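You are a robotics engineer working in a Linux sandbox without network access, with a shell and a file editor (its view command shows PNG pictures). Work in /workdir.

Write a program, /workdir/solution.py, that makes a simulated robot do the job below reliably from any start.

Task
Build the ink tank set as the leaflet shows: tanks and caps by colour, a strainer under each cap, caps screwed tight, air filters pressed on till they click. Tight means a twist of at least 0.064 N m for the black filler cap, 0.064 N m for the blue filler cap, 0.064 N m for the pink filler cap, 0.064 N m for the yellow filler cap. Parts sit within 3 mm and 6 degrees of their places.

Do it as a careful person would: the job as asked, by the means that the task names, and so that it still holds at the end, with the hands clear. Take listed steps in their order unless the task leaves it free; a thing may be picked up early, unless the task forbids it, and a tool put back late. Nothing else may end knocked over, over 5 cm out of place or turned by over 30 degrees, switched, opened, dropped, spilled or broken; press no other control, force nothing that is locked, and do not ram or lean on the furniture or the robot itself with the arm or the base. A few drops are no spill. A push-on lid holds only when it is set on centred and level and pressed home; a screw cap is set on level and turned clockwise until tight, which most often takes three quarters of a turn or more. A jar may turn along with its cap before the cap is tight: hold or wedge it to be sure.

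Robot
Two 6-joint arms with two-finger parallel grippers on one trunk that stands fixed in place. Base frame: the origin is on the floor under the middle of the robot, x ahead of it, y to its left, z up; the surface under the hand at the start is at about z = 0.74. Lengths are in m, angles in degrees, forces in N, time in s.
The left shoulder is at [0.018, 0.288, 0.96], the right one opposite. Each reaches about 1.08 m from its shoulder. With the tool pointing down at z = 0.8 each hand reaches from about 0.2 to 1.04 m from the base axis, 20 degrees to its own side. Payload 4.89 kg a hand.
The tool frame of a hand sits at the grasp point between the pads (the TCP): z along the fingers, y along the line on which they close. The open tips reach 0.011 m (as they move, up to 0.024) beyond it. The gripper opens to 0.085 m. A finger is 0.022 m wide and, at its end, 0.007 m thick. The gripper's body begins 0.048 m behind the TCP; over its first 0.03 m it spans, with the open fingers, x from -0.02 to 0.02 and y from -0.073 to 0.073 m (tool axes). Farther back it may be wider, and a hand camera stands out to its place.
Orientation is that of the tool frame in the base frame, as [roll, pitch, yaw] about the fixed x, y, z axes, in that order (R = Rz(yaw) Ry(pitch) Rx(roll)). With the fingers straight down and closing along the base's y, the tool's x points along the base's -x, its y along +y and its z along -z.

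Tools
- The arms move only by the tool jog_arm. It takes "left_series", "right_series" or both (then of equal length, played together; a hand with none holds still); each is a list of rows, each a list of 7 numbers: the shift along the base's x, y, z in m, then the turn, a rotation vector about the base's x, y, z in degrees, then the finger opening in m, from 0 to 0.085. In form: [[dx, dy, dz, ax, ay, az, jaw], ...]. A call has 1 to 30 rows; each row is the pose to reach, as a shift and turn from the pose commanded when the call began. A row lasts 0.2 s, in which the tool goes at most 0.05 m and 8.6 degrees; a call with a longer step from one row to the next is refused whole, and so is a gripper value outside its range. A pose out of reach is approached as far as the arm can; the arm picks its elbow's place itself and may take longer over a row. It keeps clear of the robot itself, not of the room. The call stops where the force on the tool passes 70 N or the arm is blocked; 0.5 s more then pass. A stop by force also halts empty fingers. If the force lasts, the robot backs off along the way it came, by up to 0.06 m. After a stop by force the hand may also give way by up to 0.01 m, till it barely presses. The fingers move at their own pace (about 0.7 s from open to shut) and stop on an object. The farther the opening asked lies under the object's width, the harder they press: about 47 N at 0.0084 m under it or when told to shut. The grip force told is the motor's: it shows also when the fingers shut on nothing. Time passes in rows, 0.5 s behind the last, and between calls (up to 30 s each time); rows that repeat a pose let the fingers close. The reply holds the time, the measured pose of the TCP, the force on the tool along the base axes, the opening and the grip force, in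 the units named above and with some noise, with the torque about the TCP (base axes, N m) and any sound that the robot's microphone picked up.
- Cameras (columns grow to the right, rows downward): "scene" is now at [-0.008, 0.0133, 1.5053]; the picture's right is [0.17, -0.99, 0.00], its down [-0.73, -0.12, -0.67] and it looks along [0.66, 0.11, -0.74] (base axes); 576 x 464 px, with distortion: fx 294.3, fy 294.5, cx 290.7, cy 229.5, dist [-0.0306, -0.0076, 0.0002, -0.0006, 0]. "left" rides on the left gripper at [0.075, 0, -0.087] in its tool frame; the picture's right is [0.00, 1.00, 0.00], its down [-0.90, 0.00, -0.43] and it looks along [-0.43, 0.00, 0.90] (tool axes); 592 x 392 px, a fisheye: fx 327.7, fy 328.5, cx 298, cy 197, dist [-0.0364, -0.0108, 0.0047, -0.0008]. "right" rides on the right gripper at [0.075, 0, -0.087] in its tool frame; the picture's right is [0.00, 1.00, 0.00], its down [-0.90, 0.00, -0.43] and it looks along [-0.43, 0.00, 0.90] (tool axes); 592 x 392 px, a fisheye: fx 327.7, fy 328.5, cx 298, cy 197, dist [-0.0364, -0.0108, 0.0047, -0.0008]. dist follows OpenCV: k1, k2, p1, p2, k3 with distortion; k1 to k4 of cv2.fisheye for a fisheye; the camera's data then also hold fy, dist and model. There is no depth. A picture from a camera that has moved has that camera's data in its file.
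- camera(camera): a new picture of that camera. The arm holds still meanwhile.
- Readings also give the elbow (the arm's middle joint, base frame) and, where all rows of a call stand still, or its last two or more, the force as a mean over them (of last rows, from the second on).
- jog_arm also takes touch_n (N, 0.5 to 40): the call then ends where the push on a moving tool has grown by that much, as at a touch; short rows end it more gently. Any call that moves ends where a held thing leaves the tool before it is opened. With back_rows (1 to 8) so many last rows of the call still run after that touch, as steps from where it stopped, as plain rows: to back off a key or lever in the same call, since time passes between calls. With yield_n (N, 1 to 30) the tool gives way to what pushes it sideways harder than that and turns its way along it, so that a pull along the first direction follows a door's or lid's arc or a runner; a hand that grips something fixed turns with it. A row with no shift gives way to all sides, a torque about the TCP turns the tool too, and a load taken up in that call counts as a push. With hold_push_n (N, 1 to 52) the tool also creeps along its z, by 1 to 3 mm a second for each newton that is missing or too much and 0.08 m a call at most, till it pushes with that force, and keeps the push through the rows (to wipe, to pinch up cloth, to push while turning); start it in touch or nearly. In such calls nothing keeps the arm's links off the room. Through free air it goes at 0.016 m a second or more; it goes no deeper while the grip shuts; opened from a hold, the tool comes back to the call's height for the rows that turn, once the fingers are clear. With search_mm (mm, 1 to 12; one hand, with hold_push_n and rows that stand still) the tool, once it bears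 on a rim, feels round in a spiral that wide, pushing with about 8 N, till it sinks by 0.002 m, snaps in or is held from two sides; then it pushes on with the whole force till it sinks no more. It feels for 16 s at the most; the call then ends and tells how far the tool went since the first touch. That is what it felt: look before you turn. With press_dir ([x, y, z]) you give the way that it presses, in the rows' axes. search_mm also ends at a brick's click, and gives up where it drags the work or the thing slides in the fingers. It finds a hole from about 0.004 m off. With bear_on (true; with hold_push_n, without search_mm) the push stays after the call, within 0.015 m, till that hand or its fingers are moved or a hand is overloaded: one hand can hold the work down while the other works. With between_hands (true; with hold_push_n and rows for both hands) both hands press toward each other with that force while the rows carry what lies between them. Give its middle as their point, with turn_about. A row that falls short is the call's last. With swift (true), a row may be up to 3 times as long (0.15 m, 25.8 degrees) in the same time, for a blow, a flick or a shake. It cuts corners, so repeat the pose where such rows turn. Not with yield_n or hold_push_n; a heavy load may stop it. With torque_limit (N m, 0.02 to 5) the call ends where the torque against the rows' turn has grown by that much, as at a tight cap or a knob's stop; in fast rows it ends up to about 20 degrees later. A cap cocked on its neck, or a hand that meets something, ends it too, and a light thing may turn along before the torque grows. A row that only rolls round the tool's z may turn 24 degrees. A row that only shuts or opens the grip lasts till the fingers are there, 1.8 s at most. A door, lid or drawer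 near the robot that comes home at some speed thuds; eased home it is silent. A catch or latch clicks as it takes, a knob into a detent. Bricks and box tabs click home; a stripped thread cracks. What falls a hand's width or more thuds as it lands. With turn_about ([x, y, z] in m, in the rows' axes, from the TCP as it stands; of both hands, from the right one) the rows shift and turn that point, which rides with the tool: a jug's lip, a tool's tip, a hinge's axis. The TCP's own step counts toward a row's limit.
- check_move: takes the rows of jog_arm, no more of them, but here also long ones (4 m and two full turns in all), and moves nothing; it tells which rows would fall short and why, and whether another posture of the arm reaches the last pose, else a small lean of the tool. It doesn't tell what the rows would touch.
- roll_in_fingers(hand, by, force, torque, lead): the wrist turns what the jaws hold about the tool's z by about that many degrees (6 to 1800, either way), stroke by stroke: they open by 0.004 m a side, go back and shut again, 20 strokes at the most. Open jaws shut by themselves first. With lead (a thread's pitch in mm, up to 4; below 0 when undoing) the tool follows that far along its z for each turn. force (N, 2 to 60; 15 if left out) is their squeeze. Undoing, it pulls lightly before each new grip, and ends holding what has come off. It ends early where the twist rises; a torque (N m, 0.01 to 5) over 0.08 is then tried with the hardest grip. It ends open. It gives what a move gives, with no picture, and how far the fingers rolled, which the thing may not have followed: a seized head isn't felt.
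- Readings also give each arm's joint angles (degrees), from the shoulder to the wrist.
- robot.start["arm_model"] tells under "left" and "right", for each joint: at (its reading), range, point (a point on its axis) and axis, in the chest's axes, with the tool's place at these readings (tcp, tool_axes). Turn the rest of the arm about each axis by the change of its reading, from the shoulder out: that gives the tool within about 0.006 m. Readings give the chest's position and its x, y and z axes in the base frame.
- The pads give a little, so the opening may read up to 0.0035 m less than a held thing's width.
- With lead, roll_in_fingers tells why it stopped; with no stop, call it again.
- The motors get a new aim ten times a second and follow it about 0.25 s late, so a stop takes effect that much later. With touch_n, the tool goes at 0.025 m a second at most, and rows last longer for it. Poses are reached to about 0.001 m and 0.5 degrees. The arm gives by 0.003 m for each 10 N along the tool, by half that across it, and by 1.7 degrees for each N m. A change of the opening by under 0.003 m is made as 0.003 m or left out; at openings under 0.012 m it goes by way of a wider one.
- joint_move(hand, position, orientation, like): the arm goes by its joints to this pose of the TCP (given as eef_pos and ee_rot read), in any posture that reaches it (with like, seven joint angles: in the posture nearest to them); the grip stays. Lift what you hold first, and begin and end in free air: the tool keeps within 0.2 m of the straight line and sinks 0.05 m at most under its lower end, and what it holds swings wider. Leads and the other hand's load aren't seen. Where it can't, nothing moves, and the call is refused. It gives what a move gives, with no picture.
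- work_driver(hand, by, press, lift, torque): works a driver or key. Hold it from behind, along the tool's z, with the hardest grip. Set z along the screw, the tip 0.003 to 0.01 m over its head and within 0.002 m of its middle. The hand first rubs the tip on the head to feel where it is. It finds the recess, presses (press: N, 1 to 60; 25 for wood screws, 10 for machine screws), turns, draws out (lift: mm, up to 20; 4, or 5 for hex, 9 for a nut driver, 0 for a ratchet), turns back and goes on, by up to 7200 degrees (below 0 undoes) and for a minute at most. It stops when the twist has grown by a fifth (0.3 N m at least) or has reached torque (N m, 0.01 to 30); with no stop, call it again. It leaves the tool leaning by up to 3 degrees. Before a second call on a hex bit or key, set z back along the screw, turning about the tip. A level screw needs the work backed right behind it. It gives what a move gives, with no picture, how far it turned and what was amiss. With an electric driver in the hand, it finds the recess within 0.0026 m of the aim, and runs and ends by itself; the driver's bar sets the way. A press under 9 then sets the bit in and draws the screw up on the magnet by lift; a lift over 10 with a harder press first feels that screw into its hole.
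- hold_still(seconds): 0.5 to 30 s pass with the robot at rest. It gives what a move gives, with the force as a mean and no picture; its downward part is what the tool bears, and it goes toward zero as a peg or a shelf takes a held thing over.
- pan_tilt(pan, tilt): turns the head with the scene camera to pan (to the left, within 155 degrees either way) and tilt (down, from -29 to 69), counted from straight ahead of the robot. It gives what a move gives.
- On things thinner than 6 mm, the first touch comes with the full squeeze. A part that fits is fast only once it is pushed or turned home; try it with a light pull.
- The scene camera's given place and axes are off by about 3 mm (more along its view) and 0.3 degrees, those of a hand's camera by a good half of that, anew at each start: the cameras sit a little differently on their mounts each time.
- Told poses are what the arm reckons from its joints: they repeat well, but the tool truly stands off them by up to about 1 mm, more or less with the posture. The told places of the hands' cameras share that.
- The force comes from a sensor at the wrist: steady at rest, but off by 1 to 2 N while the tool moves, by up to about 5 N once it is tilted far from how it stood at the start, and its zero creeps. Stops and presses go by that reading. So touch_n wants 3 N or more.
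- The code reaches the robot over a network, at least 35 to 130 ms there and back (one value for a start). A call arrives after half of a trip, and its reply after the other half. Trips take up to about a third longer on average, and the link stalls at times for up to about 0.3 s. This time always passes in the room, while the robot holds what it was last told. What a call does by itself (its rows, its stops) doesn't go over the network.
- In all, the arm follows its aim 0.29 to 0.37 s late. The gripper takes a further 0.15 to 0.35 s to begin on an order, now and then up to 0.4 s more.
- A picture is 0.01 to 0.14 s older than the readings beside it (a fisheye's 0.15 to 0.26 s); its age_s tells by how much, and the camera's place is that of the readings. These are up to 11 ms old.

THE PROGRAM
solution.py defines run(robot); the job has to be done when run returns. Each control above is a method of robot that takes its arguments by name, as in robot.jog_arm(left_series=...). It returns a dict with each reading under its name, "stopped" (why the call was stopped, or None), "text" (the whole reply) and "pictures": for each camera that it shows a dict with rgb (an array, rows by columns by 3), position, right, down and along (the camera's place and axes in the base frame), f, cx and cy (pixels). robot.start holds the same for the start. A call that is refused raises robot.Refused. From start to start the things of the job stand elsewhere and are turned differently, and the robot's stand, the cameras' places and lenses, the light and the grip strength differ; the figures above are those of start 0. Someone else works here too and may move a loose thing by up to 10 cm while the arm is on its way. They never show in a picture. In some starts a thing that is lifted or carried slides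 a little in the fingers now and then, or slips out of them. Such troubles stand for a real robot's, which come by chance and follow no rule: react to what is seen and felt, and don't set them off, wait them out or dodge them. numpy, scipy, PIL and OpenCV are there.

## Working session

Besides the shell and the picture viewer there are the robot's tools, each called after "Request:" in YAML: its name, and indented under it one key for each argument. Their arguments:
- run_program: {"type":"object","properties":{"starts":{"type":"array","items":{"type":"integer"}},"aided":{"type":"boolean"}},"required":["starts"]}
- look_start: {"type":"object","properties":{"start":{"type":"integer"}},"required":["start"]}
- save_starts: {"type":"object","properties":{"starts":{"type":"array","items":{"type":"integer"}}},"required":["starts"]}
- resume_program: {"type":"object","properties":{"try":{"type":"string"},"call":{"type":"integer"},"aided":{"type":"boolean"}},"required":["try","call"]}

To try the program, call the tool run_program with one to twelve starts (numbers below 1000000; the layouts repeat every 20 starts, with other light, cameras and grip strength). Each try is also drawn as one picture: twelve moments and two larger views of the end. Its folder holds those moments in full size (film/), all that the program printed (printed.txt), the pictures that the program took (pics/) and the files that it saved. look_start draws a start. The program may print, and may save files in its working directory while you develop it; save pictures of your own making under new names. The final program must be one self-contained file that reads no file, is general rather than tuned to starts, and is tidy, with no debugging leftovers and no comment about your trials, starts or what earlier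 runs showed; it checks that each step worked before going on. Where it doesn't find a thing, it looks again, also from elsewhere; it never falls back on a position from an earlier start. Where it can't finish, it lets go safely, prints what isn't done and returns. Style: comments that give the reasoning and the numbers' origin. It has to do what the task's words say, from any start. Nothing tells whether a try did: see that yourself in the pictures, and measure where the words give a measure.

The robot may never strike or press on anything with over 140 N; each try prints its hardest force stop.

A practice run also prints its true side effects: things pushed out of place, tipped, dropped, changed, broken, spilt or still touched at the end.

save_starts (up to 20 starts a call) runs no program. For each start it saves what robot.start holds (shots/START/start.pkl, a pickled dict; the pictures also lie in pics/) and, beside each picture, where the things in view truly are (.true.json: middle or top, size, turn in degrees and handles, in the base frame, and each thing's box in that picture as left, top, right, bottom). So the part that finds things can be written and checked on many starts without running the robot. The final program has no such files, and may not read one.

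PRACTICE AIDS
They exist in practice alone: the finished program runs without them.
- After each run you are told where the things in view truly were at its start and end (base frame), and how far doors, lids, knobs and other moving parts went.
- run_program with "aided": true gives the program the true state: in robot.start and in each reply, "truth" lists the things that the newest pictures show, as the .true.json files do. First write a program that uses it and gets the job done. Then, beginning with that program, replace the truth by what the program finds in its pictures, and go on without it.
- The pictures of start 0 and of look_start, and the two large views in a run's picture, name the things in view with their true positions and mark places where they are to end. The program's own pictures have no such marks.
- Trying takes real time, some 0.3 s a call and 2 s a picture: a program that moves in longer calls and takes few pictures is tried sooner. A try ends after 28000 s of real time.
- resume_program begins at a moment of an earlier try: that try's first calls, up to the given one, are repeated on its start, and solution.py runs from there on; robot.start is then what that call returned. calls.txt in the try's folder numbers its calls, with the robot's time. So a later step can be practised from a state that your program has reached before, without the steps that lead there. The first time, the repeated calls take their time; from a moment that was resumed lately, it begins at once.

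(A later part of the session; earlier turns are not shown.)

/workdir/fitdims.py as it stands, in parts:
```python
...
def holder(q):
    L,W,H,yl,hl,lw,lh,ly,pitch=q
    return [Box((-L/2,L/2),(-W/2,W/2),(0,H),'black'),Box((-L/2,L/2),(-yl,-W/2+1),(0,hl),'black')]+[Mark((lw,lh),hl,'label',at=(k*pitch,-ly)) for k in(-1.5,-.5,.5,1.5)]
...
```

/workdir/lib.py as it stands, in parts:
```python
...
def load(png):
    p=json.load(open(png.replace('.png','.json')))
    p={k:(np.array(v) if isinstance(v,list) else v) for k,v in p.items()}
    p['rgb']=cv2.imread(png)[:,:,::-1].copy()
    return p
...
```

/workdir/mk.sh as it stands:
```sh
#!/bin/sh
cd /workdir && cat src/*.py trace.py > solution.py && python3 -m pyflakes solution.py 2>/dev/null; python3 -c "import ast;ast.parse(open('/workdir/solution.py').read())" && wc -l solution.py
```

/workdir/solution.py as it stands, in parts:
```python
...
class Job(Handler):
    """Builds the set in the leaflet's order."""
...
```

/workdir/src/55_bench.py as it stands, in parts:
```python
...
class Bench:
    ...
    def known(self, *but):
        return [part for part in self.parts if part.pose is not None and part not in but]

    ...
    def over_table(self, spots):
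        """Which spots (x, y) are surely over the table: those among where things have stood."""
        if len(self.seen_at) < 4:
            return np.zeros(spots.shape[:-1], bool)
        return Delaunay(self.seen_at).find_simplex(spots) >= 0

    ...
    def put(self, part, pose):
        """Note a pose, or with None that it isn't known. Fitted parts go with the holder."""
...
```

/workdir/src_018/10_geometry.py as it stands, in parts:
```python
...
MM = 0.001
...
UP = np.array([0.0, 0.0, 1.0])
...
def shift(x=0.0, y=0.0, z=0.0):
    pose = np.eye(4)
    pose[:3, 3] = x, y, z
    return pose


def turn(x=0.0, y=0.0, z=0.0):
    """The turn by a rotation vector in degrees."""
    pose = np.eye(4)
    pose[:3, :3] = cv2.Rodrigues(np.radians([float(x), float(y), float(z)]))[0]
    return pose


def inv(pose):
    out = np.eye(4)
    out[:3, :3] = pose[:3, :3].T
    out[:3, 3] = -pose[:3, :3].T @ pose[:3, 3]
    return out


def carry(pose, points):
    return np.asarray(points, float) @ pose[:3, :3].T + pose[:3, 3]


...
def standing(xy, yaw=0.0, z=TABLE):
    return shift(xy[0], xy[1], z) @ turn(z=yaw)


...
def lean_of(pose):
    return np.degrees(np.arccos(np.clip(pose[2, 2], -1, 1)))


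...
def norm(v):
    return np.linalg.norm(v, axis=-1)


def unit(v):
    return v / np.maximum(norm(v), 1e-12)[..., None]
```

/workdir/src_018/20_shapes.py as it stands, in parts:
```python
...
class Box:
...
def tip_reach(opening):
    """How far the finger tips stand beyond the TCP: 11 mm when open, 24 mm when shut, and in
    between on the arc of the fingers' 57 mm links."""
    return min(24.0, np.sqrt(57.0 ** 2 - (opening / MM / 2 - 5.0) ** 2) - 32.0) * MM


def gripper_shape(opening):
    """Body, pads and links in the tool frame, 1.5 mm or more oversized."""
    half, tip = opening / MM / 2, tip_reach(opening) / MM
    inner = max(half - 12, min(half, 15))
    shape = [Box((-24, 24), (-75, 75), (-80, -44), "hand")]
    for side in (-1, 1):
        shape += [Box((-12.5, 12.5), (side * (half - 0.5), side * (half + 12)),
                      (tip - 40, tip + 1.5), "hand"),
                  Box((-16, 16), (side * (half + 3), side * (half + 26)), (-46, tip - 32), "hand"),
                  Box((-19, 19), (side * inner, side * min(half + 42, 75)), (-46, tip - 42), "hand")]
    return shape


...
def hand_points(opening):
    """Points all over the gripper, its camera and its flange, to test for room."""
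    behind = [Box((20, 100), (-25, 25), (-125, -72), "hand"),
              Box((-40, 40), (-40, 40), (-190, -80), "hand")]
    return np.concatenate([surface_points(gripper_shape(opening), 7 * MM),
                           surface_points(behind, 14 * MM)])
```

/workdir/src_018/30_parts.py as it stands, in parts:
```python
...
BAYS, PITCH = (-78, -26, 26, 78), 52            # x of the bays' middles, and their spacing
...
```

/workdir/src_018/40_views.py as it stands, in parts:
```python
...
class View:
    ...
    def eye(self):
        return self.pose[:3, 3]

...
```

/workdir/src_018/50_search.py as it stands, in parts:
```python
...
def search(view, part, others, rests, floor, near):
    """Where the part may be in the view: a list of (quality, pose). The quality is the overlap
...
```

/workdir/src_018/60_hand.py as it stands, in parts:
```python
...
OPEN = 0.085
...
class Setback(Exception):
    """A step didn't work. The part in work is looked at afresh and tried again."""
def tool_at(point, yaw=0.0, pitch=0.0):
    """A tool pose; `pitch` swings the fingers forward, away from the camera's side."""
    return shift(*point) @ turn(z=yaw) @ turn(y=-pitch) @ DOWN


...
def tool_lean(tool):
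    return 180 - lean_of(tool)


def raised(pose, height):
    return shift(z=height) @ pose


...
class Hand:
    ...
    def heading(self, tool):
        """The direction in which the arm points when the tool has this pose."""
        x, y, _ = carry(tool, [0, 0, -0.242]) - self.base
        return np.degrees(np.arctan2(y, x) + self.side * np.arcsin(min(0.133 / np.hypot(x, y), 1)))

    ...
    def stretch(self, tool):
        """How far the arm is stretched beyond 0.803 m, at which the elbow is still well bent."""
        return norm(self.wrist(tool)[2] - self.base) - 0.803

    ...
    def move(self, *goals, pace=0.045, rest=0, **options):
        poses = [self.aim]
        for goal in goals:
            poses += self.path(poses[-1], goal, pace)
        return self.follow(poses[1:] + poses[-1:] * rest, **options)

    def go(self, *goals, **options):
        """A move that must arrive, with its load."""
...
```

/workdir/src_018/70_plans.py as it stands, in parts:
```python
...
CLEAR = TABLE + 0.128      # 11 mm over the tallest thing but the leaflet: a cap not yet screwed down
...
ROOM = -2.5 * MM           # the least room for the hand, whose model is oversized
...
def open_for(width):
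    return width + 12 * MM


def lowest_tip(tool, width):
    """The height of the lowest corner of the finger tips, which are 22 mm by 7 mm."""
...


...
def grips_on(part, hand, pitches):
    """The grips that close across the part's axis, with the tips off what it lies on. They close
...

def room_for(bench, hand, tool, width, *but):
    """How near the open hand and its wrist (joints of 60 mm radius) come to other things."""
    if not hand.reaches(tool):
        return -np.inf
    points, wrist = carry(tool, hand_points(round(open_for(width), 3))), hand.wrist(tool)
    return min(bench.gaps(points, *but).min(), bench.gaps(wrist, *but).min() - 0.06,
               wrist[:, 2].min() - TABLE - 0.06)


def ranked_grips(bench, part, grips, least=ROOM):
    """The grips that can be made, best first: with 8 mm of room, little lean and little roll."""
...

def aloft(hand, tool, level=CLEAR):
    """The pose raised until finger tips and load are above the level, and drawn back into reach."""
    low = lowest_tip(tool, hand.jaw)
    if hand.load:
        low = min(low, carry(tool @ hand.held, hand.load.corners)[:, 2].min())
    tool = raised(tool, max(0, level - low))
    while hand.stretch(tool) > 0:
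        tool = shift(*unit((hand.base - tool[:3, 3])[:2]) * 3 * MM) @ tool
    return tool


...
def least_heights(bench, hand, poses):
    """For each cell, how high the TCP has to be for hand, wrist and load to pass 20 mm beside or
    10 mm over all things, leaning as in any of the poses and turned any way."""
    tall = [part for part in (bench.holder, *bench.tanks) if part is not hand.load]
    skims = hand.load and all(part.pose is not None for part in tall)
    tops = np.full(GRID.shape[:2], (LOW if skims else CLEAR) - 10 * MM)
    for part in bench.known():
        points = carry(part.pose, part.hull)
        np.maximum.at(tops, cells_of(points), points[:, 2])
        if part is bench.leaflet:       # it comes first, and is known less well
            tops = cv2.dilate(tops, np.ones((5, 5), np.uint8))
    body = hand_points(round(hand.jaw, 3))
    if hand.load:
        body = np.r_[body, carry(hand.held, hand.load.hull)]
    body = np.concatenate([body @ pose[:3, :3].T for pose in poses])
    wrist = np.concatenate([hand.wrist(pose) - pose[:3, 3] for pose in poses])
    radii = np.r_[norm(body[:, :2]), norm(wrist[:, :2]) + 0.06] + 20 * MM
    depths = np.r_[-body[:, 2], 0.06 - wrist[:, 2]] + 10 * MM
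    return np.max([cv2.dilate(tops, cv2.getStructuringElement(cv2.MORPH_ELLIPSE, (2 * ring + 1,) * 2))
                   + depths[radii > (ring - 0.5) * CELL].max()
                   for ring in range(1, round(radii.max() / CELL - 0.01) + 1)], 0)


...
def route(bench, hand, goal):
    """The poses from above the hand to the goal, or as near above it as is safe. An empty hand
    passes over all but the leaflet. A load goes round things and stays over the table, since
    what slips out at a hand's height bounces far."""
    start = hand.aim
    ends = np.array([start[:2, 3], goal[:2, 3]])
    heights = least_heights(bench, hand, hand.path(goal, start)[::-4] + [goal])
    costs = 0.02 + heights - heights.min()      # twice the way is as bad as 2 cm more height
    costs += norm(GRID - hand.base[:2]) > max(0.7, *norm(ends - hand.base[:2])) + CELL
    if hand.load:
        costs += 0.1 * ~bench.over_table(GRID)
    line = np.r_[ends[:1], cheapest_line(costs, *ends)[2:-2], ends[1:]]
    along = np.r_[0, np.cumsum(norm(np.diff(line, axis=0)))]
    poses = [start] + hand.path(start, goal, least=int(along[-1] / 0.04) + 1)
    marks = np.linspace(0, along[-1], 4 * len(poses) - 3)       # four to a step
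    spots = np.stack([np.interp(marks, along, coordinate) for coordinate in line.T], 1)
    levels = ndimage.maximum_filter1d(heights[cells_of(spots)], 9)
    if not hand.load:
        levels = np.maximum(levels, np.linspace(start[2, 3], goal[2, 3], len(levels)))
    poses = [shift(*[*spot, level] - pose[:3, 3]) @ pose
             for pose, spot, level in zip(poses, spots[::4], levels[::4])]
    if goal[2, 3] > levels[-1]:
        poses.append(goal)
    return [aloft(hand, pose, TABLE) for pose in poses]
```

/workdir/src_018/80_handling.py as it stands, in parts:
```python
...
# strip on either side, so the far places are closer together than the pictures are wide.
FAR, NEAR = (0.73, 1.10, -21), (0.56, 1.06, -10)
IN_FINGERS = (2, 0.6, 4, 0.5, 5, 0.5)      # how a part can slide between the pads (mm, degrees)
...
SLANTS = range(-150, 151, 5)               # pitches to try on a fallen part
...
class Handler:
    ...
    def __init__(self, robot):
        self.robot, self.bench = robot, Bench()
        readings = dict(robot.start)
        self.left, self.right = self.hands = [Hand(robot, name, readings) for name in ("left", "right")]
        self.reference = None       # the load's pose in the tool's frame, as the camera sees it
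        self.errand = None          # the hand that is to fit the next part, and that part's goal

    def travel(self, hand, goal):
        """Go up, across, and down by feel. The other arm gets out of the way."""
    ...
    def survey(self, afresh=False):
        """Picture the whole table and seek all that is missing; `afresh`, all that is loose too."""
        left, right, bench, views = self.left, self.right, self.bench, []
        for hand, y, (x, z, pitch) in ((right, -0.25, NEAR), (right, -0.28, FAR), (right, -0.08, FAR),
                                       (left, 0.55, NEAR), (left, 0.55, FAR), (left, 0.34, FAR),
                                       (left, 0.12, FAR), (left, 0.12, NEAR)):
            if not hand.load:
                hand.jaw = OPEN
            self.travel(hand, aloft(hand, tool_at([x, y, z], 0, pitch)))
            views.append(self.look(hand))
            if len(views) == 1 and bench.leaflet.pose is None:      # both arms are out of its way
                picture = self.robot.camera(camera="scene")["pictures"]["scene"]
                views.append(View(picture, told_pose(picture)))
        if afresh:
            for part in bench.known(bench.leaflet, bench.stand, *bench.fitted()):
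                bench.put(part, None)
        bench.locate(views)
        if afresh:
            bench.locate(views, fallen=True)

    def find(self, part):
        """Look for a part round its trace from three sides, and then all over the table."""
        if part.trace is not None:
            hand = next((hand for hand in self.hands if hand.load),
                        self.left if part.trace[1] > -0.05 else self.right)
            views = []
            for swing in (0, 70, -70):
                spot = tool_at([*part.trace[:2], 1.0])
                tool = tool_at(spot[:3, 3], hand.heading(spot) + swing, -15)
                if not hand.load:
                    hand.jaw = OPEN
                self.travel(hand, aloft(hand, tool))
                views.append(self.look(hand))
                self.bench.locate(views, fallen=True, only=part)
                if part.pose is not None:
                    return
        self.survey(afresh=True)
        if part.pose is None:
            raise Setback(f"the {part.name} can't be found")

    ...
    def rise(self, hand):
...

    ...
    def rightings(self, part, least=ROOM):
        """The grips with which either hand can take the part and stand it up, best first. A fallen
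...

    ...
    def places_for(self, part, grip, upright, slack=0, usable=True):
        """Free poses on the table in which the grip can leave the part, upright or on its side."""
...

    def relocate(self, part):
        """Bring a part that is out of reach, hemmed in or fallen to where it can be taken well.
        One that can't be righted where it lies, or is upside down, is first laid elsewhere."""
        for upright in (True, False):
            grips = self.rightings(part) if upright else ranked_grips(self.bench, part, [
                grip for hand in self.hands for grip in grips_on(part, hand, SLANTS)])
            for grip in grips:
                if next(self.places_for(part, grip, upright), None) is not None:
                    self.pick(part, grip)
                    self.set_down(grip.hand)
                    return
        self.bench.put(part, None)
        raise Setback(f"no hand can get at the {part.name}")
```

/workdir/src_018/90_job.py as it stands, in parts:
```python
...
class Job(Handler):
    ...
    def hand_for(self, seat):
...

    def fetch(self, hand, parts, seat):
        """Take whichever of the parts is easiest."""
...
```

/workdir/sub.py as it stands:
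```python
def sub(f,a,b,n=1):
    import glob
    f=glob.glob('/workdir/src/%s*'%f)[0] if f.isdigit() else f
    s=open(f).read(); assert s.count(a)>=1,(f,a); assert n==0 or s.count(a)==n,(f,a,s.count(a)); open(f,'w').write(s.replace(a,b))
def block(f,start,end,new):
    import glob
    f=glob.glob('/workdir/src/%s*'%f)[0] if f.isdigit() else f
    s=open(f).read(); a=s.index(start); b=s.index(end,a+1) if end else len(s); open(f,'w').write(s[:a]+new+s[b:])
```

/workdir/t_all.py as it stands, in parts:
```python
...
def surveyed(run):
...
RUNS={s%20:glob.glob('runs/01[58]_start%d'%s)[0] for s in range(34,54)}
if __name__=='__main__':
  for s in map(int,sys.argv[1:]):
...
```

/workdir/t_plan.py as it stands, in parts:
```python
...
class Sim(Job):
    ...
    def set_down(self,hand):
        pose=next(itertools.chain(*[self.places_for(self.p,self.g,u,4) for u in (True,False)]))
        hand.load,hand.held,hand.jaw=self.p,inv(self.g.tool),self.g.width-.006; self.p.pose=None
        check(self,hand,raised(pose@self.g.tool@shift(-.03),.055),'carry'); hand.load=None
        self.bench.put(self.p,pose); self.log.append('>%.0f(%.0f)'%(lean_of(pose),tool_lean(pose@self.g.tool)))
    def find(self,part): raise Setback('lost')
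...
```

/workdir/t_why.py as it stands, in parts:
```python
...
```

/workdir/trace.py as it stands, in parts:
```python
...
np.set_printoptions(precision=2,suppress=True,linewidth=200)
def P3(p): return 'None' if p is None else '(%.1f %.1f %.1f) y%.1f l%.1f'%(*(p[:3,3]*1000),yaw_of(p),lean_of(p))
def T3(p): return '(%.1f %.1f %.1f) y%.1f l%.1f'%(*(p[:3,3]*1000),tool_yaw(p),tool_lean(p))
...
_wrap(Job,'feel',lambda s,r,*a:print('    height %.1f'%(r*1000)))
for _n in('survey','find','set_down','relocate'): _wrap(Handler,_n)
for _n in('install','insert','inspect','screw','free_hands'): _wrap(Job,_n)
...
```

View /workdir/v/m.png

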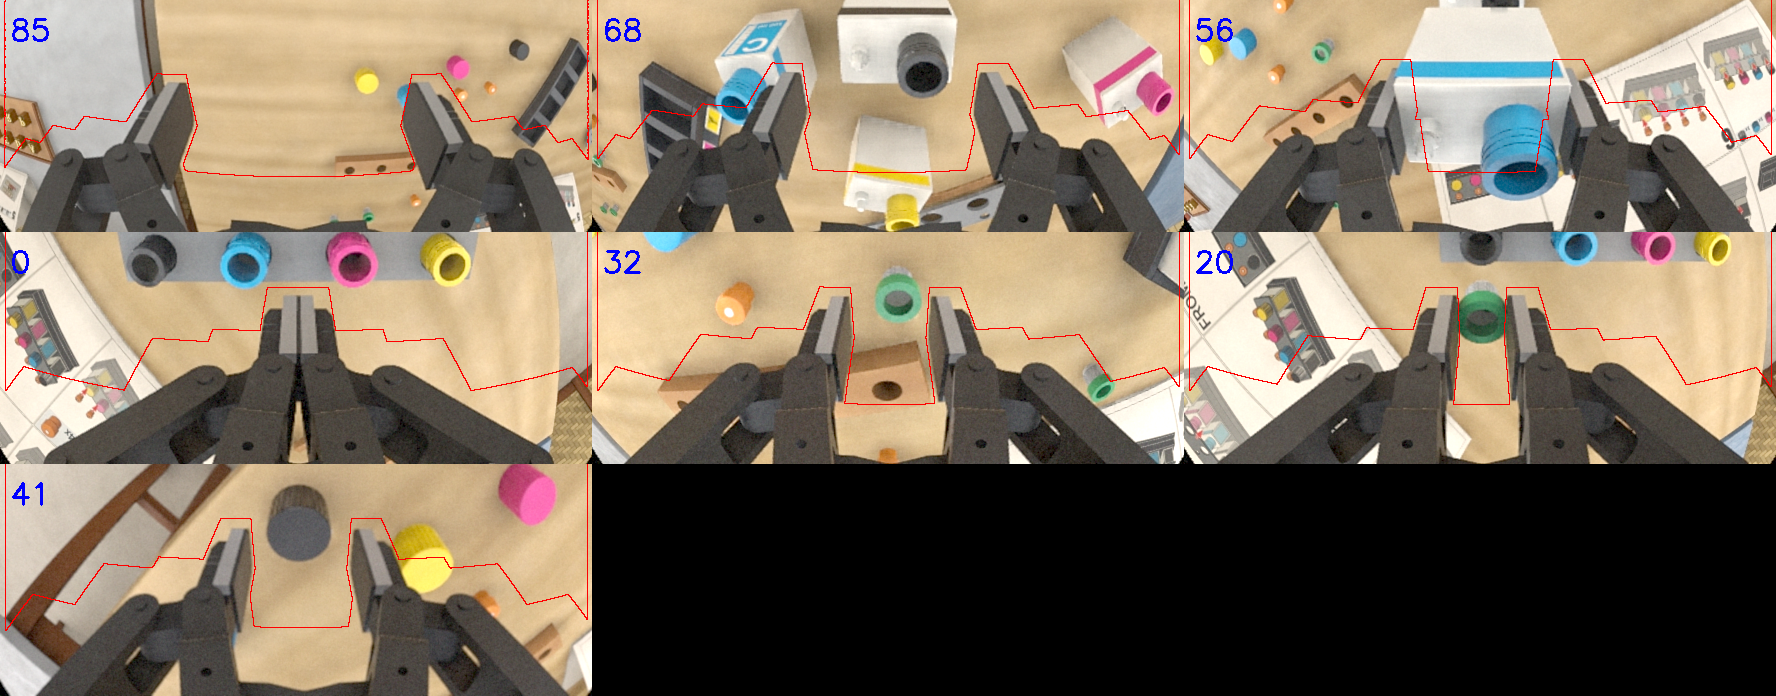

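```bash
cd /workdir && cp -r src src_019 && python3 - <<'E'
from sub import *
sub('20','''shape = [Box((-24, 24), (-75, 75), (-80, -44), "hand")]''','''shape = [Box((-21.5, 21.5), (-75, 75), (-80, -48), "hand")]''')
sub('20','''"""Body, pads and links in the tool frame, 1.5 mm or more oversized."""''','''"""Body, pads and links in the tool frame, 1.5 mm or more oversized in width."""''')
sub('20','''(-46, tip - 32)''','''(-48, tip - 32)''')
sub('20','''(-46, tip - 42)''','''(-48, tip - 42)''')
sub('70','''    """For each cell, how high the TCP has to be for hand, wrist and load to pass 20 mm beside or
    10 mm over all things, leaning as in any of the poses and turned any way."""''',
'''    """For each cell, how high the TCP has to be for hand, wrist and load to pass 20 mm beside or
    10 mm over all things, leaning as in any of the poses and turned any way. The load is taken
    to have slid half out of the pads."""''')
sub('70','''        body = np.r_[body, carry(hand.held, hand.load.hull)]
''','''        body = np.r_[body, carry(shift(z=hand.load.way.bite * MM) @ hand.held, hand.load.hull)]
''')
sub('70','''def aloft(hand, tool, level=CLEAR):''','''def pushes(bench, part):
    """The straight shifts that bring a part 30 mm clear of all things, the shortest first."""
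    hull, found = carry(part.pose, part.hull), []
    least = min(bench.gaps(hull, part).min(), 5 * MM) - 1 * MM
    for angle in range(0, 360, 10):
        for length in np.arange(0.02, 0.16, 0.01):
            way = turn(z=angle)[:3, 0] * length
            gap = bench.gaps(hull + way, part).min()
            if gap < least:
                break
            if gap > 0.03 and bench.over_table((hull.mean(0) + way)[:2]):
                found.append(way)
                break
    return sorted(found, key=norm)


def pusher_for(bench, part, hand, way):
    """A pose of the shut fingers, low behind the part, from which they have room for the push."""
    points = carry(part.pose, part.corners)
    middle, forward = points.mean(0), unit(way)
    behind = middle - forward * (((middle - points) @ forward).max() + 16 * MM)
    for pitch, aside, swing in itertools.product((0, -25, 25, -40, 40), (0, -8, 8), (0, 180, 90, -90)):
        tool = tool_at(behind + np.cross(UP, forward) * aside * MM,
                       np.degrees(np.arctan2(way[1], way[0])) + swing, pitch) @ shift(z=-tip_reach(0))
        tool = raised(tool, points[:, 2].min() + 2.5 * MM - lowest_tip(tool, 0))
        if room_for(bench, hand, tool, 0) > ROOM and all(
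                room_for(bench, hand, shift(*way * share) @ tool, 0, part) > ROOM
                for share in (1, 0.75, 0.5, 0.25)):
            return tool
    return None


def viewpoint(hand, spot, swing):
    """A pose that pictures a spot on the table, tipped toward the arm's base as its reach needs."""
    tool = tool_at([*spot[:2], 1.0])
    tool = tool_at(tool[:3, 3], hand.heading(tool) + swing, -15)
    pivot = standing(spot)
    tip = pivot @ turn(*3 * unit(np.cross(UP, hand.base - spot))) @ inv(pivot)
    while hand.stretch(tool) > 0 and tool_lean(tool) < 35:
        tool = tip @ tool
    return aloft(hand, tool)


def aloft(hand, tool, level=CLEAR):''')
# room_for takes the opening itself
sub('70','''def room_for(bench, hand, tool, width, *but):
    """How near the open hand and its wrist (joints of 60 mm radius) come to other things."""''',
'''def room_for(bench, hand, tool, width, *but):
    """How near the hand, opened for that width, and its wrist (joints of 60 mm radius) come to
    other things."""''')
sub('70','''    points, wrist = carry(tool, hand_points(round(open_for(width), 3))), hand.wrist(tool)
''','''    opening = round(open_for(width), 3) if width else 0.0
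    points, wrist = carry(tool, hand_points(opening)), hand.wrist(tool)
''')
sub('80','FAR, NEAR = (0.73, 1.10, -21), (0.56, 1.06, -10)','FAR, NEAR = (0.75, 1.10, -16), (0.53, 1.06, -13)')
sub('80','''        self.errand = None          # the hand''','''        self.variations = itertools.cycle([(0, 0), (0.08, 12), (-0.08, -10)])      # y and pitch
        self.errand = None          # the hand''')
sub('80','''        """Picture the whole table and seek all that is missing; `afresh`, all that is loose too."""
        left, right, bench, views = self.left, self.right, self.bench, []
''','''        """Picture the whole table, from other places than last time, and seek all that is missing;
        `afresh`, all that is loose too."""
        left, right, bench, views = self.left, self.right, self.bench, []
        aside, tilt = next(self.variations)
''')
sub('80','tool_at([x, y, z], 0, pitch)','tool_at([x, y + aside, z], 0, pitch + tilt)')
sub('80','''                spot = tool_at([*part.trace[:2], 1.0])
                tool = tool_at(spot[:3, 3], hand.heading(spot) + swing, -15)
                if not hand.load:
                    hand.jaw = OPEN
                self.travel(hand, aloft(hand, tool))
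''','''                if not hand.load:
                    hand.jaw = OPEN
                self.travel(hand, viewpoint(hand, part.trace, swing))
''')
block('80','    def relocate(self, part):',None,'''    def grip_to_move(self, part):
        """A grip with which the part can be stood on a free spot. One that can't be righted where
        it lies, or is upside down, is laid on such a spot first."""
        for upright in (True, False):
            grips = self.rightings(part) if upright else ranked_grips(self.bench, part, [
                grip for hand in self.hands for grip in grips_on(part, hand, SLANTS)])
            for grip in grips:
                if next(self.places_for(part, grip, upright), None) is not None:
                    return grip
        return None

    def relocate(self, part):
        """Bring a part that is out of reach, hemmed in or fallen to where it can be taken well. If
        no grip gets at it, take away a loose part that is within 4 cm, or else push it clear."""
        hull = carry(part.pose, part.hull)
        gaps = {other: other.gaps(hull).min() for other in self.bench.known(part)
                if other.way and other.seat is None}
        for moved in [part] + sorted((other for other in gaps if gaps[other] < 0.04), key=gaps.get):
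            grip = self.grip_to_move(moved)
            if grip:
                self.pick(moved, grip)
                self.set_down(grip.hand)
                return
        self.push_clear(part)

    def push_clear(self, part):
        """Push a part into the open with the shut fingers. It has to be found anew afterwards."""
        bench = self.bench
        for way, hand in itertools.product(pushes(bench, part), self.hands):
            tool = pusher_for(bench, part, hand, way)
            if tool is not None:
                bench.put(part, None)
                hand.jaw = 0.0
                self.travel(hand, tool)
                hand.move(shift(*way) @ tool, pace=0.004, touch_n=6)
                part.trace = part.trace + hand.pose[:3, 3] - tool[:3, 3]
                hand.go(shift(*-unit(way) * 4 * MM) @ hand.aim)
                self.rise(hand)
                return
        bench.put(part, None)
        raise Setback(f"no hand can get at the {part.name}")
''')
E
cat > t_plan2.py <<'E'
from t_all import *
import os,collections
class Sim(Job):
    def pick(self,part,grip):
        h=grip.hand; t=part.pose@grip.tool
        self.log.append('%s%s%.0f/%.0f'%('' if part is self.target else '['+part.name+']',h.name[0],tool_lean(t),room_for(self.bench,h,t,grip.width,part)*1000)); self.g=grip; self.p=part
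    def set_down(self,hand):
        pose=next(itertools.chain(*[self.places_for(self.p,self.g,u,4) for u in (True,False)]))
        self.bench.put(self.p,pose); self.log.append('>%.0f(%.0f)'%(lean_of(pose),tool_lean(pose@self.g.tool)))
    def push_clear(self,part):
        P=pushes(self.bench,part)
        for way,hand in itertools.product(P,self.hands):
            tool=pusher_for(self.bench,part,hand,way)
            if tool is not None:
                self.bench.put(part,shift(*way)@part.pose); self.log.append('PUSH%.0f/%.0f'%(norm(way)*1000,tool_lean(tool))); return
        raise Setback('no push of %d'%len(P))
    def find(self,part): raise Setback('lost')
def case(s,rng):
    j=Sim(types.SimpleNamespace(start=start)); b=j.bench=surveyed(RUNS[s]); j.log=[]
    steps=list(j.steps()); m=rng.choice(eval(os.environ.get("M","[0,0,1,1,2,3,4,5,6,9,11,13,15]")))
    for parts,bay in steps[:m]:
        p=[q for q in parts if q.seat is None][0]; p.seat=shift((0 if bay is None else BAYS[bay])*MM,*np.array(p.way.seat)*MM)
    b.put(b.holder,b.holder.pose)
    parts,bay=steps[m]; p=[q for q in parts if q.seat is None][0]; seat=shift((0 if bay is None else BAYS[bay])*MM,*np.array(p.way.seat)*MM)
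    for _ in range(5000):
        r=p.rests[rng.integers(1,len(p.rests))] if rng.random()<0.8 else np.eye(4)
        a=rng.uniform(0,7); u=rng.uniform(); pose=standing(p.trace[:2]*u+(1-u)*b.holder.trace[:2]+rng.uniform(0,.12)*np.array([np.cos(a),np.sin(a)]),rng.uniform(0,360))@r
        pts=carry(pose,np.r_[p.corners,p.corners/2+p.corners.mean(0)/2] if p.is_round else p.hull)
        g=b.gaps(pts,p).min()
        if 0<g<float(os.environ.get('G',.008)) and (b.leaflet.pose[:3,1]@(pose[:3,3]-b.leaflet.trace)<0): break
    near=min(b.known(p),key=lambda q:q.gaps(pts).min())
    b.put(p,pose); j.target=p
    return j,p,seat,near,g
if __name__=='__main__':
  bad=n=0
  for s in map(int,sys.argv[3:]):
    for k in range(int(sys.argv[2])):
      j,p,seat,near,g=case(s,np.random.default_rng([int(sys.argv[1]),s,k])); t0=time.time(); n+=1; pose=p.pose
      try: j.fetch(j.hand_for(seat),[p],seat); res='ok'
      except Setback as e: res='FAIL '+str(e); bad+=1
      if res!='ok' or re.search(r'PUSH|\[',' '.join(j.log)): print(s,k,p.name,P3(pose),'by',near.name,'%.0f'%(g*1000),' '.join(j.log),res,'%.0fs'%(time.time()-t0),flush=True)
  print(bad,n)
E
export OMP_NUM_THREADS=1 OPENBLAS_NUM_THREADS=1; (timeout 560 python3 t_plan2.py 1 8 0 1 2 3 4 5 > /tmp/a1 2>&1 &) ; timeout 560 python3 t_plan2.py 1 8 6 7 8 9 10 11 > /tmp/a2 2>&1; cat /tmp/a1 /tmp/a2
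```

```text
0 4 blue tank (625.8 327.0 758.0) yaw 67.99 lean 90.00 by holder 1 PUSH60/0 l35/8 >0(55) l0/44 ok 2s
0 7 black tank (603.0 346.1 768.0) yaw -141.54 lean 90.00 by blue tank 7 [blue tank]l0/11 >0(0) l35/63 >0(55) l0/54 ok 2s
1 5 black tank (464.4 226.9 768.0) yaw 23.94 lean 90.00 by yellow tank 5 [yellow tank]r0/4 >0(0) r0/38 >90(0) r35/11 >0(55) l0/37 ok 4s
4 3 yellow tank (626.8 305.3 768.0) yaw 39.37 lean 90.00 by holder 1 PUSH70/40 l0/12 >90(0) l35/76 >0(55) l0/28 ok 7s
4 4 air filter (753.3 -25.3 748.6) yaw -124.04 lean 90.00 by strainer rack 6 PUSH30/0 r35/16 >0(55) l0/29 ok 3s
5 6 air filter (834.4 -12.0 748.6) yaw -136.77 lean 90.00 by strainer rack 4 PUSH60/0 l55/5 >0(35) l0/45 ok 2s
0 48
6 0 black cap (685.3 153.0 754.5) yaw -32.26 lean 90.00 by holder 8 PUSH60/25 PUSH20/25 l0/-2 >90(0) l35/28 >0(55) l0/28 ok 15s
6 3 black tank (611.4 286.5 758.0) yaw -116.73 lean 90.00 by yellow tank 0 [yellow tank]l0/23 >0(0) [blue tank]l0/23 >0(0) l35/53 >0(55) l0/69 ok 3s
7 1 strainer (795.0 124.7 746.3) yaw 32.12 lean 78.00 by holder 2  FAIL no push of 0 1s
7 5 strainer (721.2 205.7 746.3) yaw 163.14 lean 78.00 by holder 0 PUSH160/25 l23/34 >0(55) l0/20 ok 13s
8 0 black tank (667.5 288.8 768.0) yaw -31.01 lean 90.00 by blue tank 2 [blue tank]l0/13 >0(0) r35/11 >0(55) l0/39 ok 2s
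8 5 pink cap (710.1 298.2 754.5) yaw 87.44 lean 90.00 by holder 4 PUSH60/25 l35/16 >0(55) l0/23 ok 9s
9 3 blue tank (572.2 222.5 758.0) yaw -152.59 lean 90.00 by holder 8 PUSH30/0 l45/8 >90(45) r35/9 >0(55) l0/37 ok 6s
9 4 black cap (589.1 55.9 754.5) yaw 16.54 lean 90.00 by holder 0 PUSH60/40 r35/9 >90(35) l50/32 >0(40) l0/36 ok 13s
10 2 blue tank (652.7 499.1 758.0) yaw -156.10 lean 90.00 by yellow tank 3 [yellow tank]l0/10 >0(0) l50/9 >0(40) l0/26 ok 2s
11 0 air filter (734.7 -41.6 748.6) yaw 102.52 lean 90.00 by strainer rack 2 PUSH90/40 l35/14 >0(55) l0/15 ok 6s
11 5 air filter (686.8 205.6 748.6) yaw 139.40 lean 90.00 by holder 1 PUSH100/40 r55/0 >0(35) l0/22 ok 16s
1 48
```

```bash
cd /workdir && python3 - <<'E'
from sub import *
sub('trace.py','''def P3(p):''','''import builtins as _b
_LOG=open('log.txt','w',buffering=1)
def print(*a):
    _b.print(*a,file=_LOG)
    if str(a[0]).startswith(('Again','Stopped','END')): _b.print(*a)
def P3(p):''')
sub('trace.py',"'set_down','relocate')","'set_down','relocate','push_clear')")
E
cat > x1.py <<'E'

_s0=Job.steps
Job.steps=lambda self: list(_s0(self))[:2]
E
cat > logs.sh <<'E'
#!/bin/sh
for d in /workdir/runs/*/; do [ -f $d/log.txt ] && cp $d/log.txt $d/printed.txt; done; true
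E
chmod +x logs.sh; cat src/*.py trace.py x1.py > solution.py; sed -n 34,42p runs/019_start63/calls.txt | cut -c1-150
```

```text
34 79.0 s camera
35 80.2 s jog_arm
36 81.7 s jog_arm
37 83.3 s jog_arm
38 84.2 s jog_arm
39 88.0 s jog_arm
40 88.1 s camera
41 99.8 s jog_arm
42 99.9 s camera
```

Request:
resume_program:
  try: "019_start63"
  call: 39

```text
start 63: the program ran to its end; ended at 412 s after 133 calls; force stops 0; side effects: none; picture: runs/020_start63/film.png
truly, at the start (base frame, m): tank holder middle [0.811, 0.201, 0.754], turned 54.0 degrees; black ink tank middle [0.661, 0.513, 0.786], turned 101.0 degrees; ink strainer middle [0.884, -0.002, 0.752], turned -11.0 degrees; blue ink tank middle [0.661, 0.393, 0.786], turned 97.0 degrees; ink strainer middle [0.759, -0.141, 0.752], turned 10.0 degrees; pink ink tank middle [0.614, 0.599, 0.786], turned 151.0 degrees; ink strainer middle [0.71, -0.153, 0.752], turned -23.0 degrees; yellow ink tank middle [0.757, 0.462, 0.786], turned -73.0 degrees; ink strainer middle [0.892, -0.151, 0.752], turned 158.0 degrees; tank cover plate middle [0.88, 0.436, 0.754], turned -88.0 degrees; black filler cap middle [0.766, 0.034, 0.752], turned 114.0 degrees; air filter middle [0.637, 0.098, 0.75], turned 147.0 degrees; blue filler cap middle [0.624, -0.139, 0.752], turned 60.0 degrees; air filter middle [0.683, -0.05, 0.75], turned 27.0 degrees; pink filler cap middle [0.605, -0.034, 0.752], turned -27.0 degrees; air filter middle [0.69, -0.211, 0.75], turned 148.0 degrees
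truly, at the end (base frame, m): tank holder middle [0.811, 0.201, 0.754], turned 54.0 degrees; black ink tank middle [0.759, 0.142, 0.794], turned 55.0 degrees; ink strainer middle [0.884, -0.002, 0.752], turned -11.0 degrees; blue ink tank middle [0.789, 0.185, 0.794], turned 55.0 degrees; ink strainer middle [0.759, -0.141, 0.752], turned 10.0 degrees; pink ink tank middle [0.614, 0.599, 0.786], turned 151.0 degrees; ink strainer middle [0.71, -0.153, 0.752], turned -23.0 degrees; yellow ink tank middle [0.634, 0.238, 0.786], turned -5.0 degrees; ink strainer middle [0.892, -0.151, 0.752], turned 158.0 degrees; tank cover plate middle [0.88, 0.436, 0.754], turned -88.0 degrees; black filler cap middle [0.766, 0.034, 0.752], turned 114.0 degrees; air filter middle [0.637, 0.098, 0.75], turned 147.0 degrees; blue filler cap middle [0.624, -0.139, 0.752], turned 60.0 degrees; air filter middle [0.683, -0.05, 0.75], turned 27.0 degrees; pink filler cap middle [0.605, -0.034, 0.752], turned -27.0 degrees; air filter middle [0.69, -0.211, 0.75], turned 148.0 degrees
Again, since the black tank slipped out of the fingers
Again, since the black tank isn't where it was
END real 510 cpu 271 calls 132
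```

```bash
cd /workdir && ./logs.sh; ls runs/020_start63; grep -v -E '^    (at|fit) ' runs/020_start63/printed.txt | cut -c1-190 | sed -n 1,135p | grep -v -E 'travel<survey|cam look<look<survey|calibrate'; grep 'at black tank' runs/020_start63/printed.txt
```

```text
calls.txt
film
film.png
log.txt
pics
printed.txt
solution.py
>> survey [] cpu 0
>> locate [''] cpu 1
>> install ['black tank', 0] cpu 64
    mount [-0.00035, -0.90171, -0.43234, 0.07477, 1.0, 0.00028, -0.00138, -0.00048, 0.00136, -0.43234, 0.90171, -0.08695]
>> find ['black tank'] cpu 64
>> survey [] cpu 64
>> locate [''] cpu 65
>> locate [''] cpu 131
>> relocate ['black tank'] cpu 244
>> pick ['yellow tank', ''] cpu 245
  #45 r389 t219 l travel<pick<relocate n11  -> (756.2 462.2 886.3) y-73.4 l0.3 F[-0.2  0.1 -0.4] Tz0.020 w68.5/68.0 g0 
  #46 r390 t221 l travel<pick<relocate n6 {'touch_n': 6} -> (756.6 460.6 862.8) y-73.3 l0.1 F[ 0.5 -0.2  0.8] Tz0.020 w68.5/68.0 g0 
  #47 l cam look<pick<relocate r391
  #48 r392 t222 l pick<relocate<fetch n1  -> (756.4 462.9 862.6) y-72.6 l0.1 F[ 0.7 -0.1  0.3] Tz0.030 w68.5/68.0 g0 
  #49 r394 t226 l pick<relocate<fetch n15 {'touch_n': 5} -> (756.9 462.5 806.1) y-72.6 l0.1 F[0.5 0.6 0.5] Tz0.020 w68.5/68.0 g0 
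  #50 r396 t228 l set_jaw<pick<relocate n3  -> (757.0 462.5 806.3) y-72.6 l0.1 F[0.  0.8 0.5] Tz0.020 w56.0/50.0 g30 
  #51 l cam look<pick<relocate r397
  #52 r398 t229 l pick<relocate<fetch n2  -> (756.6 462.6 825.7) y-72.6 l0.1 F[ 0.   0.8 -1.1] Tz0.020 w56.0/50.0 g30 
    held (0.2 0.2 66.4) [ 0.  -0.  -0.2] ref (0.2 0.2 66.9) [ 0.1  0.4 -0.2]
>> set_down ['left'] cpu 246
  #53 r402 t233 l set_down<relocate<fetch n14  -> (664.3 235.2 861.3) y-4.8 l0.2 F[ 0.4  0.9 -1.1] Tz0.010 w56.0/50.0 g29 
  #54 l cam look<look<set_down r403
  #55 r404 t234 l travel<set_down<relocate n3  -> (635.1 237.8 853.5) y-4.8 l0.2 F[ 0.9  0.5 -0.4] Tz0.010 w56.0/50.0 g29 
  #56 r406 t237 l travel<set_down<relocate n9 {'touch_n': 6} -> (634.5 237.9 816.4) y-4.8 l0.2 F[-0.3  0.8 -0.1] Tz0.040 w56.0/50.0 g29 
  #57 r408 t240 l set_down<relocate<fetch n16 {'touch_n': 4} -> (634.6 238.1 806.7) y-4.8 l0.2 F[-0.1  0.   0.6] Tz0.040 w56.0/50.0 g30 ['stopped in row 12 (left hand']
  #58 r409 t241 l set_jaw<let_go<set_down n3  -> (634.6 238.1 806.7) y-4.8 l0.2 F[ 0.1 -0.1  0.5] Tz0.030 w68.0/68.0 g0 
  #59 r410 t243 l rise<set_down<relocate n4  -> (633.9 238.0 885.5) y-4.8 l0.1 F[ 0.   0.3 -0.6] Tz0.010 w68.0/68.0 g0 
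>> relocate ['black tank'] cpu 246
>> pick ['black tank', ''] cpu 248
  #60 r414 t247 l travel<pick<relocate n9  -> (741.0 507.7 890.9) y9.0 l0.1 F[-0.1  0.3  0.4] Tz0.030 w48.0/48.0 g0 
  #61 r416 t251 l travel<pick<relocate n14 {'touch_n': 6} -> (741.5 508.0 830.0) y9.0 l0.0 F[-0.2  0.7  0.3] Tz0.030 w48.0/48.0 g0 
  #62 l cam look<pick<relocate r417
  #63 r418 t252 l pick<relocate<fetch n1  -> (739.7 508.6 829.6) y9.0 l0.4 F[0.4 0.1 0.3] Tz0.040 w48.0/48.0 g0 
  #64 r419 t255 l pick<relocate<fetch n13 {'touch_n': 5} -> (740.5 508.8 779.7) y9.0 l0.4 F[0.4 1.  0. ] Tz0.020 w48.0/48.0 g0 
  #65 r421 t257 l set_jaw<pick<relocate n3  -> (740.6 508.9 779.6) y8.5 l0.4 F[0.3 0.2 0.4] Tz0.030 w36.0/30.0 g25 
  #66 l cam look<pick<relocate r422
  #67 r423 t258 l pick<relocate<fetch n2  -> (740.6 508.9 799.9) y8.5 l0.0 F[ 0.   0.5 -0.5] Tz0.000 w36.0/30.0 g6 
    held (58.0 0.3 11.1) [-69.3  69.6 -69.2] ref (58.7 0.4 11.8) [-68.4  68.7 -69.8]
>> set_down ['left'] cpu 248
  #68 r428 t263 l set_down<relocate<fetch n14  -> (760.5 443.7 893.2) y-69.5 l0.4 F[ 0.3  0.8 -0.1] Tz0.010 w36.0/30.0 g28 
  #69 l cam look<look<set_down r429
  #70 r432 t266 l travel<set_down<relocate n4  -> (749.2 471.3 893.1) y-69.5 l0.5 F[ 0.3 -0.1 -0.4] Tz0.000 w29.1/30.0 g0 ['heard: thud', 'stopped in row 4 (left hand): the held thing left t
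Again, since the black tank slipped out of the fingers
>> free_hands [] cpu 250
  #71 r433 t267 l set_jaw<let_go<free_hands n3  -> (749.2 471.4 893.0) y-69.5 l0.5 F[0.9 0.  0. ] Tz0.000 w41.3/41.1 g0 
  #72 r434 t268 l rise<free_hands n1  -> (749.2 471.4 893.0) y-69.5 l0.5 F[ 1.   0.2 -0.3] Tz0.000 w41.3/41.1 g0 
>> find ['black tank'] cpu 250
  #73 r436 t273 l travel<find<fetch n15  -> (728.9 525.9 999.6) y20.6 l15.0 F[ 0.4 -0.9  1.2] Tz-0.030 w85.1/85.0 g0 
  #74 l cam look<look<find r437
>> locate [''] cpu 250
>> relocate ['black tank'] cpu 258
>> pick ['black tank', ''] cpu 259
  #75 r452 t286 l travel<pick<relocate n14  -> (783.8 468.3 890.6) y109.6 l35.0 F[0.6 1.4 2.2] Tz0.100 w68.5/68.0 g0 
  #76 r454 t290 l travel<pick<relocate n18 {'touch_n': 6} -> (783.7 468.6 808.9) y109.6 l34.9 F[-0.2  1.6  2.3] Tz0.080 w68.5/68.0 g0 
  #77 l cam look<pick<relocate r455
>> locate [''] cpu 259
Again, since the black tank isn't where it was
>> free_hands [] cpu 260
  #78 r458 t293 l set_jaw<let_go<free_hands n3  -> (783.7 468.6 809.0) y109.6 l34.9 F[0.1 1.4 2.4] Tz0.100 w80.3/80.5 g0 
  #79 r459 t294 l rise<free_hands n4  -> (783.8 468.4 884.5) y109.6 l34.9 F[-0.9  1.3  0.6] Tz-0.020 w80.3/80.5 g0 
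>> find ['black tank'] cpu 260
  #80 r461 t298 l travel<find<fetch n16  -> (762.3 527.1 1000.1) y19.4 l14.8 F[ 1.4 -1.2  0.4] Tz-0.030 w85.1/85.0 g0 
  #81 l cam look<look<find r462
>> locate [''] cpu 260
>> relocate ['black tank'] cpu 269
>> pick ['black tank', ''] cpu 269
  #82 r477 t312 l travel<pick<relocate n12  -> (742.7 439.3 890.8) y-51.7 l55.0 F[0.1 1.4 3.4] Tz0.140 w68.5/68.0 g0 
  #83 r480 t316 l travel<pick<relocate n18 {'touch_n': 6} -> (742.9 439.8 806.5) y-51.6 l55.0 F[0.6 1.4 3.7] Tz0.180 w68.5/68.0 g0 
  #84 l cam look<pick<relocate r481
  #85 r481 t317 l pick<relocate<fetch n1  -> (743.0 439.8 806.6) y-51.6 l55.0 F[0.7 1.5 3.5] Tz0.210 w68.5/68.0 g0 
  #86 r483 t320 l pick<relocate<fetch n11 {'touch_n': 5} -> (742.3 440.2 763.4) y-51.6 l55.0 F[0.5 0.6 3.7] Tz0.150 w68.5/68.0 g0 
  #87 r484 t322 l set_jaw<pick<relocate n3  -> (742.4 440.1 763.4) y-51.6 l55.0 F[0.2 0.7 3.9] Tz0.130 w56.0/50.0 g24 
  #88 l cam look<pick<relocate r485
  #89 r486 t323 l pick<relocate<fetch n2  -> (742.4 440.2 783.2) y-51.6 l54.9 F[0.5 0.7 2.8] Tz0.130 w56.0/50.0 g24 
    held (33.6 0.4 57.5) [ 0.1 35.   0. ] ref (33.7 0.3 57.5) [ 0.1 35.3  0. ]
>> set_down ['left'] cpu 270
  #90 r491 t328 l set_down<relocate<fetch n21  -> (748.3 532.4 879.0) y20.4 l35.2 F[-0.8  1.6 -1.4] Tz-0.110 w56.0/50.0 g25 
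  #91 l cam look<look<set_down r491
  #92 r493 t330 l travel<set_down<relocate n3  -> (724.7 523.6 851.0) y20.3 l35.2 F[-0.9  2.4 -1.1] Tz-0.190 w56.0/50.0 g25 
  #93 r495 t332 l travel<set_down<relocate n8 {'touch_n': 6} -> (725.1 524.0 816.7) y20.4 l35.2 F[-0.9  1.6 -1.2] Tz-0.100 w56.0/50.0 g24 
  #94 r498 t335 l set_down<relocate<fetch n16 {'touch_n': 4} -> (725.2 524.0 805.1) y20.3 l35.2 F[-1.1  2.1  0.2] Tz-0.160 w56.0/50.0 g24 ['stopped in row 14 (left hand']
  #95 r499 t337 l set_jaw<let_go<set_down n3  -> (725.2 524.0 805.1) y20.3 l35.2 F[-1.5  2.2 -0.4] Tz-0.170 w68.0/68.0 g0 
  #96 r500 t339 l rise<set_down<relocate n4  -> (725.0 523.8 888.2) y20.3 l35.2 F[-2.1  1.6 -0.9] Tz-0.170 w68.0/68.0 g0 
>> pick ['black tank', ''] cpu 270
  #97 r501 t341 l travel<pick<fetch n6  -> (729.5 525.8 890.4) y20.3 l0.2 F[0.2 0.5 0.2] Tz0.020 w68.0/68.0 g0 
  #98 r502 t343 l travel<pick<fetch n7 {'touch_n': 6} -> (730.4 525.8 861.9) y20.3 l0.2 F[ 0.1 -0.4  0.7] Tz0.030 w68.0/68.0 g0 
  #99 l cam look<pick<fetch r503
  #100 r504 t344 l pick<fetch n1  -> (730.4 525.8 862.0) y20.3 l0.2 F[ 0.3 -0.2  0.4] Tz0.040 w68.0/68.0 g0 
  #101 r505 t347 l pick<fetch n15 {'touch_n': 5} -> (730.6 525.8 805.1) y20.3 l0.2 F[0.4 0.5 0.3] Tz0.040 w68.0/68.0 g0 
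  #102 r507 t349 l set_jaw<pick<fetch n3  -> (730.6 525.8 805.3) y20.3 l0.2 F[0.9 0.4 0.7] Tz0.050 w56.0/50.0 g26 
    at black tank None
    at black tank None
    at black tank (684.1 498.8 768.0) y99.0 l90.0
    at black tank (762.7 527.6 758.0) y-146.1 l90.0
    at black tank None
    at black tank (702.4 490.4 758.0) y168.3 l90.0
```

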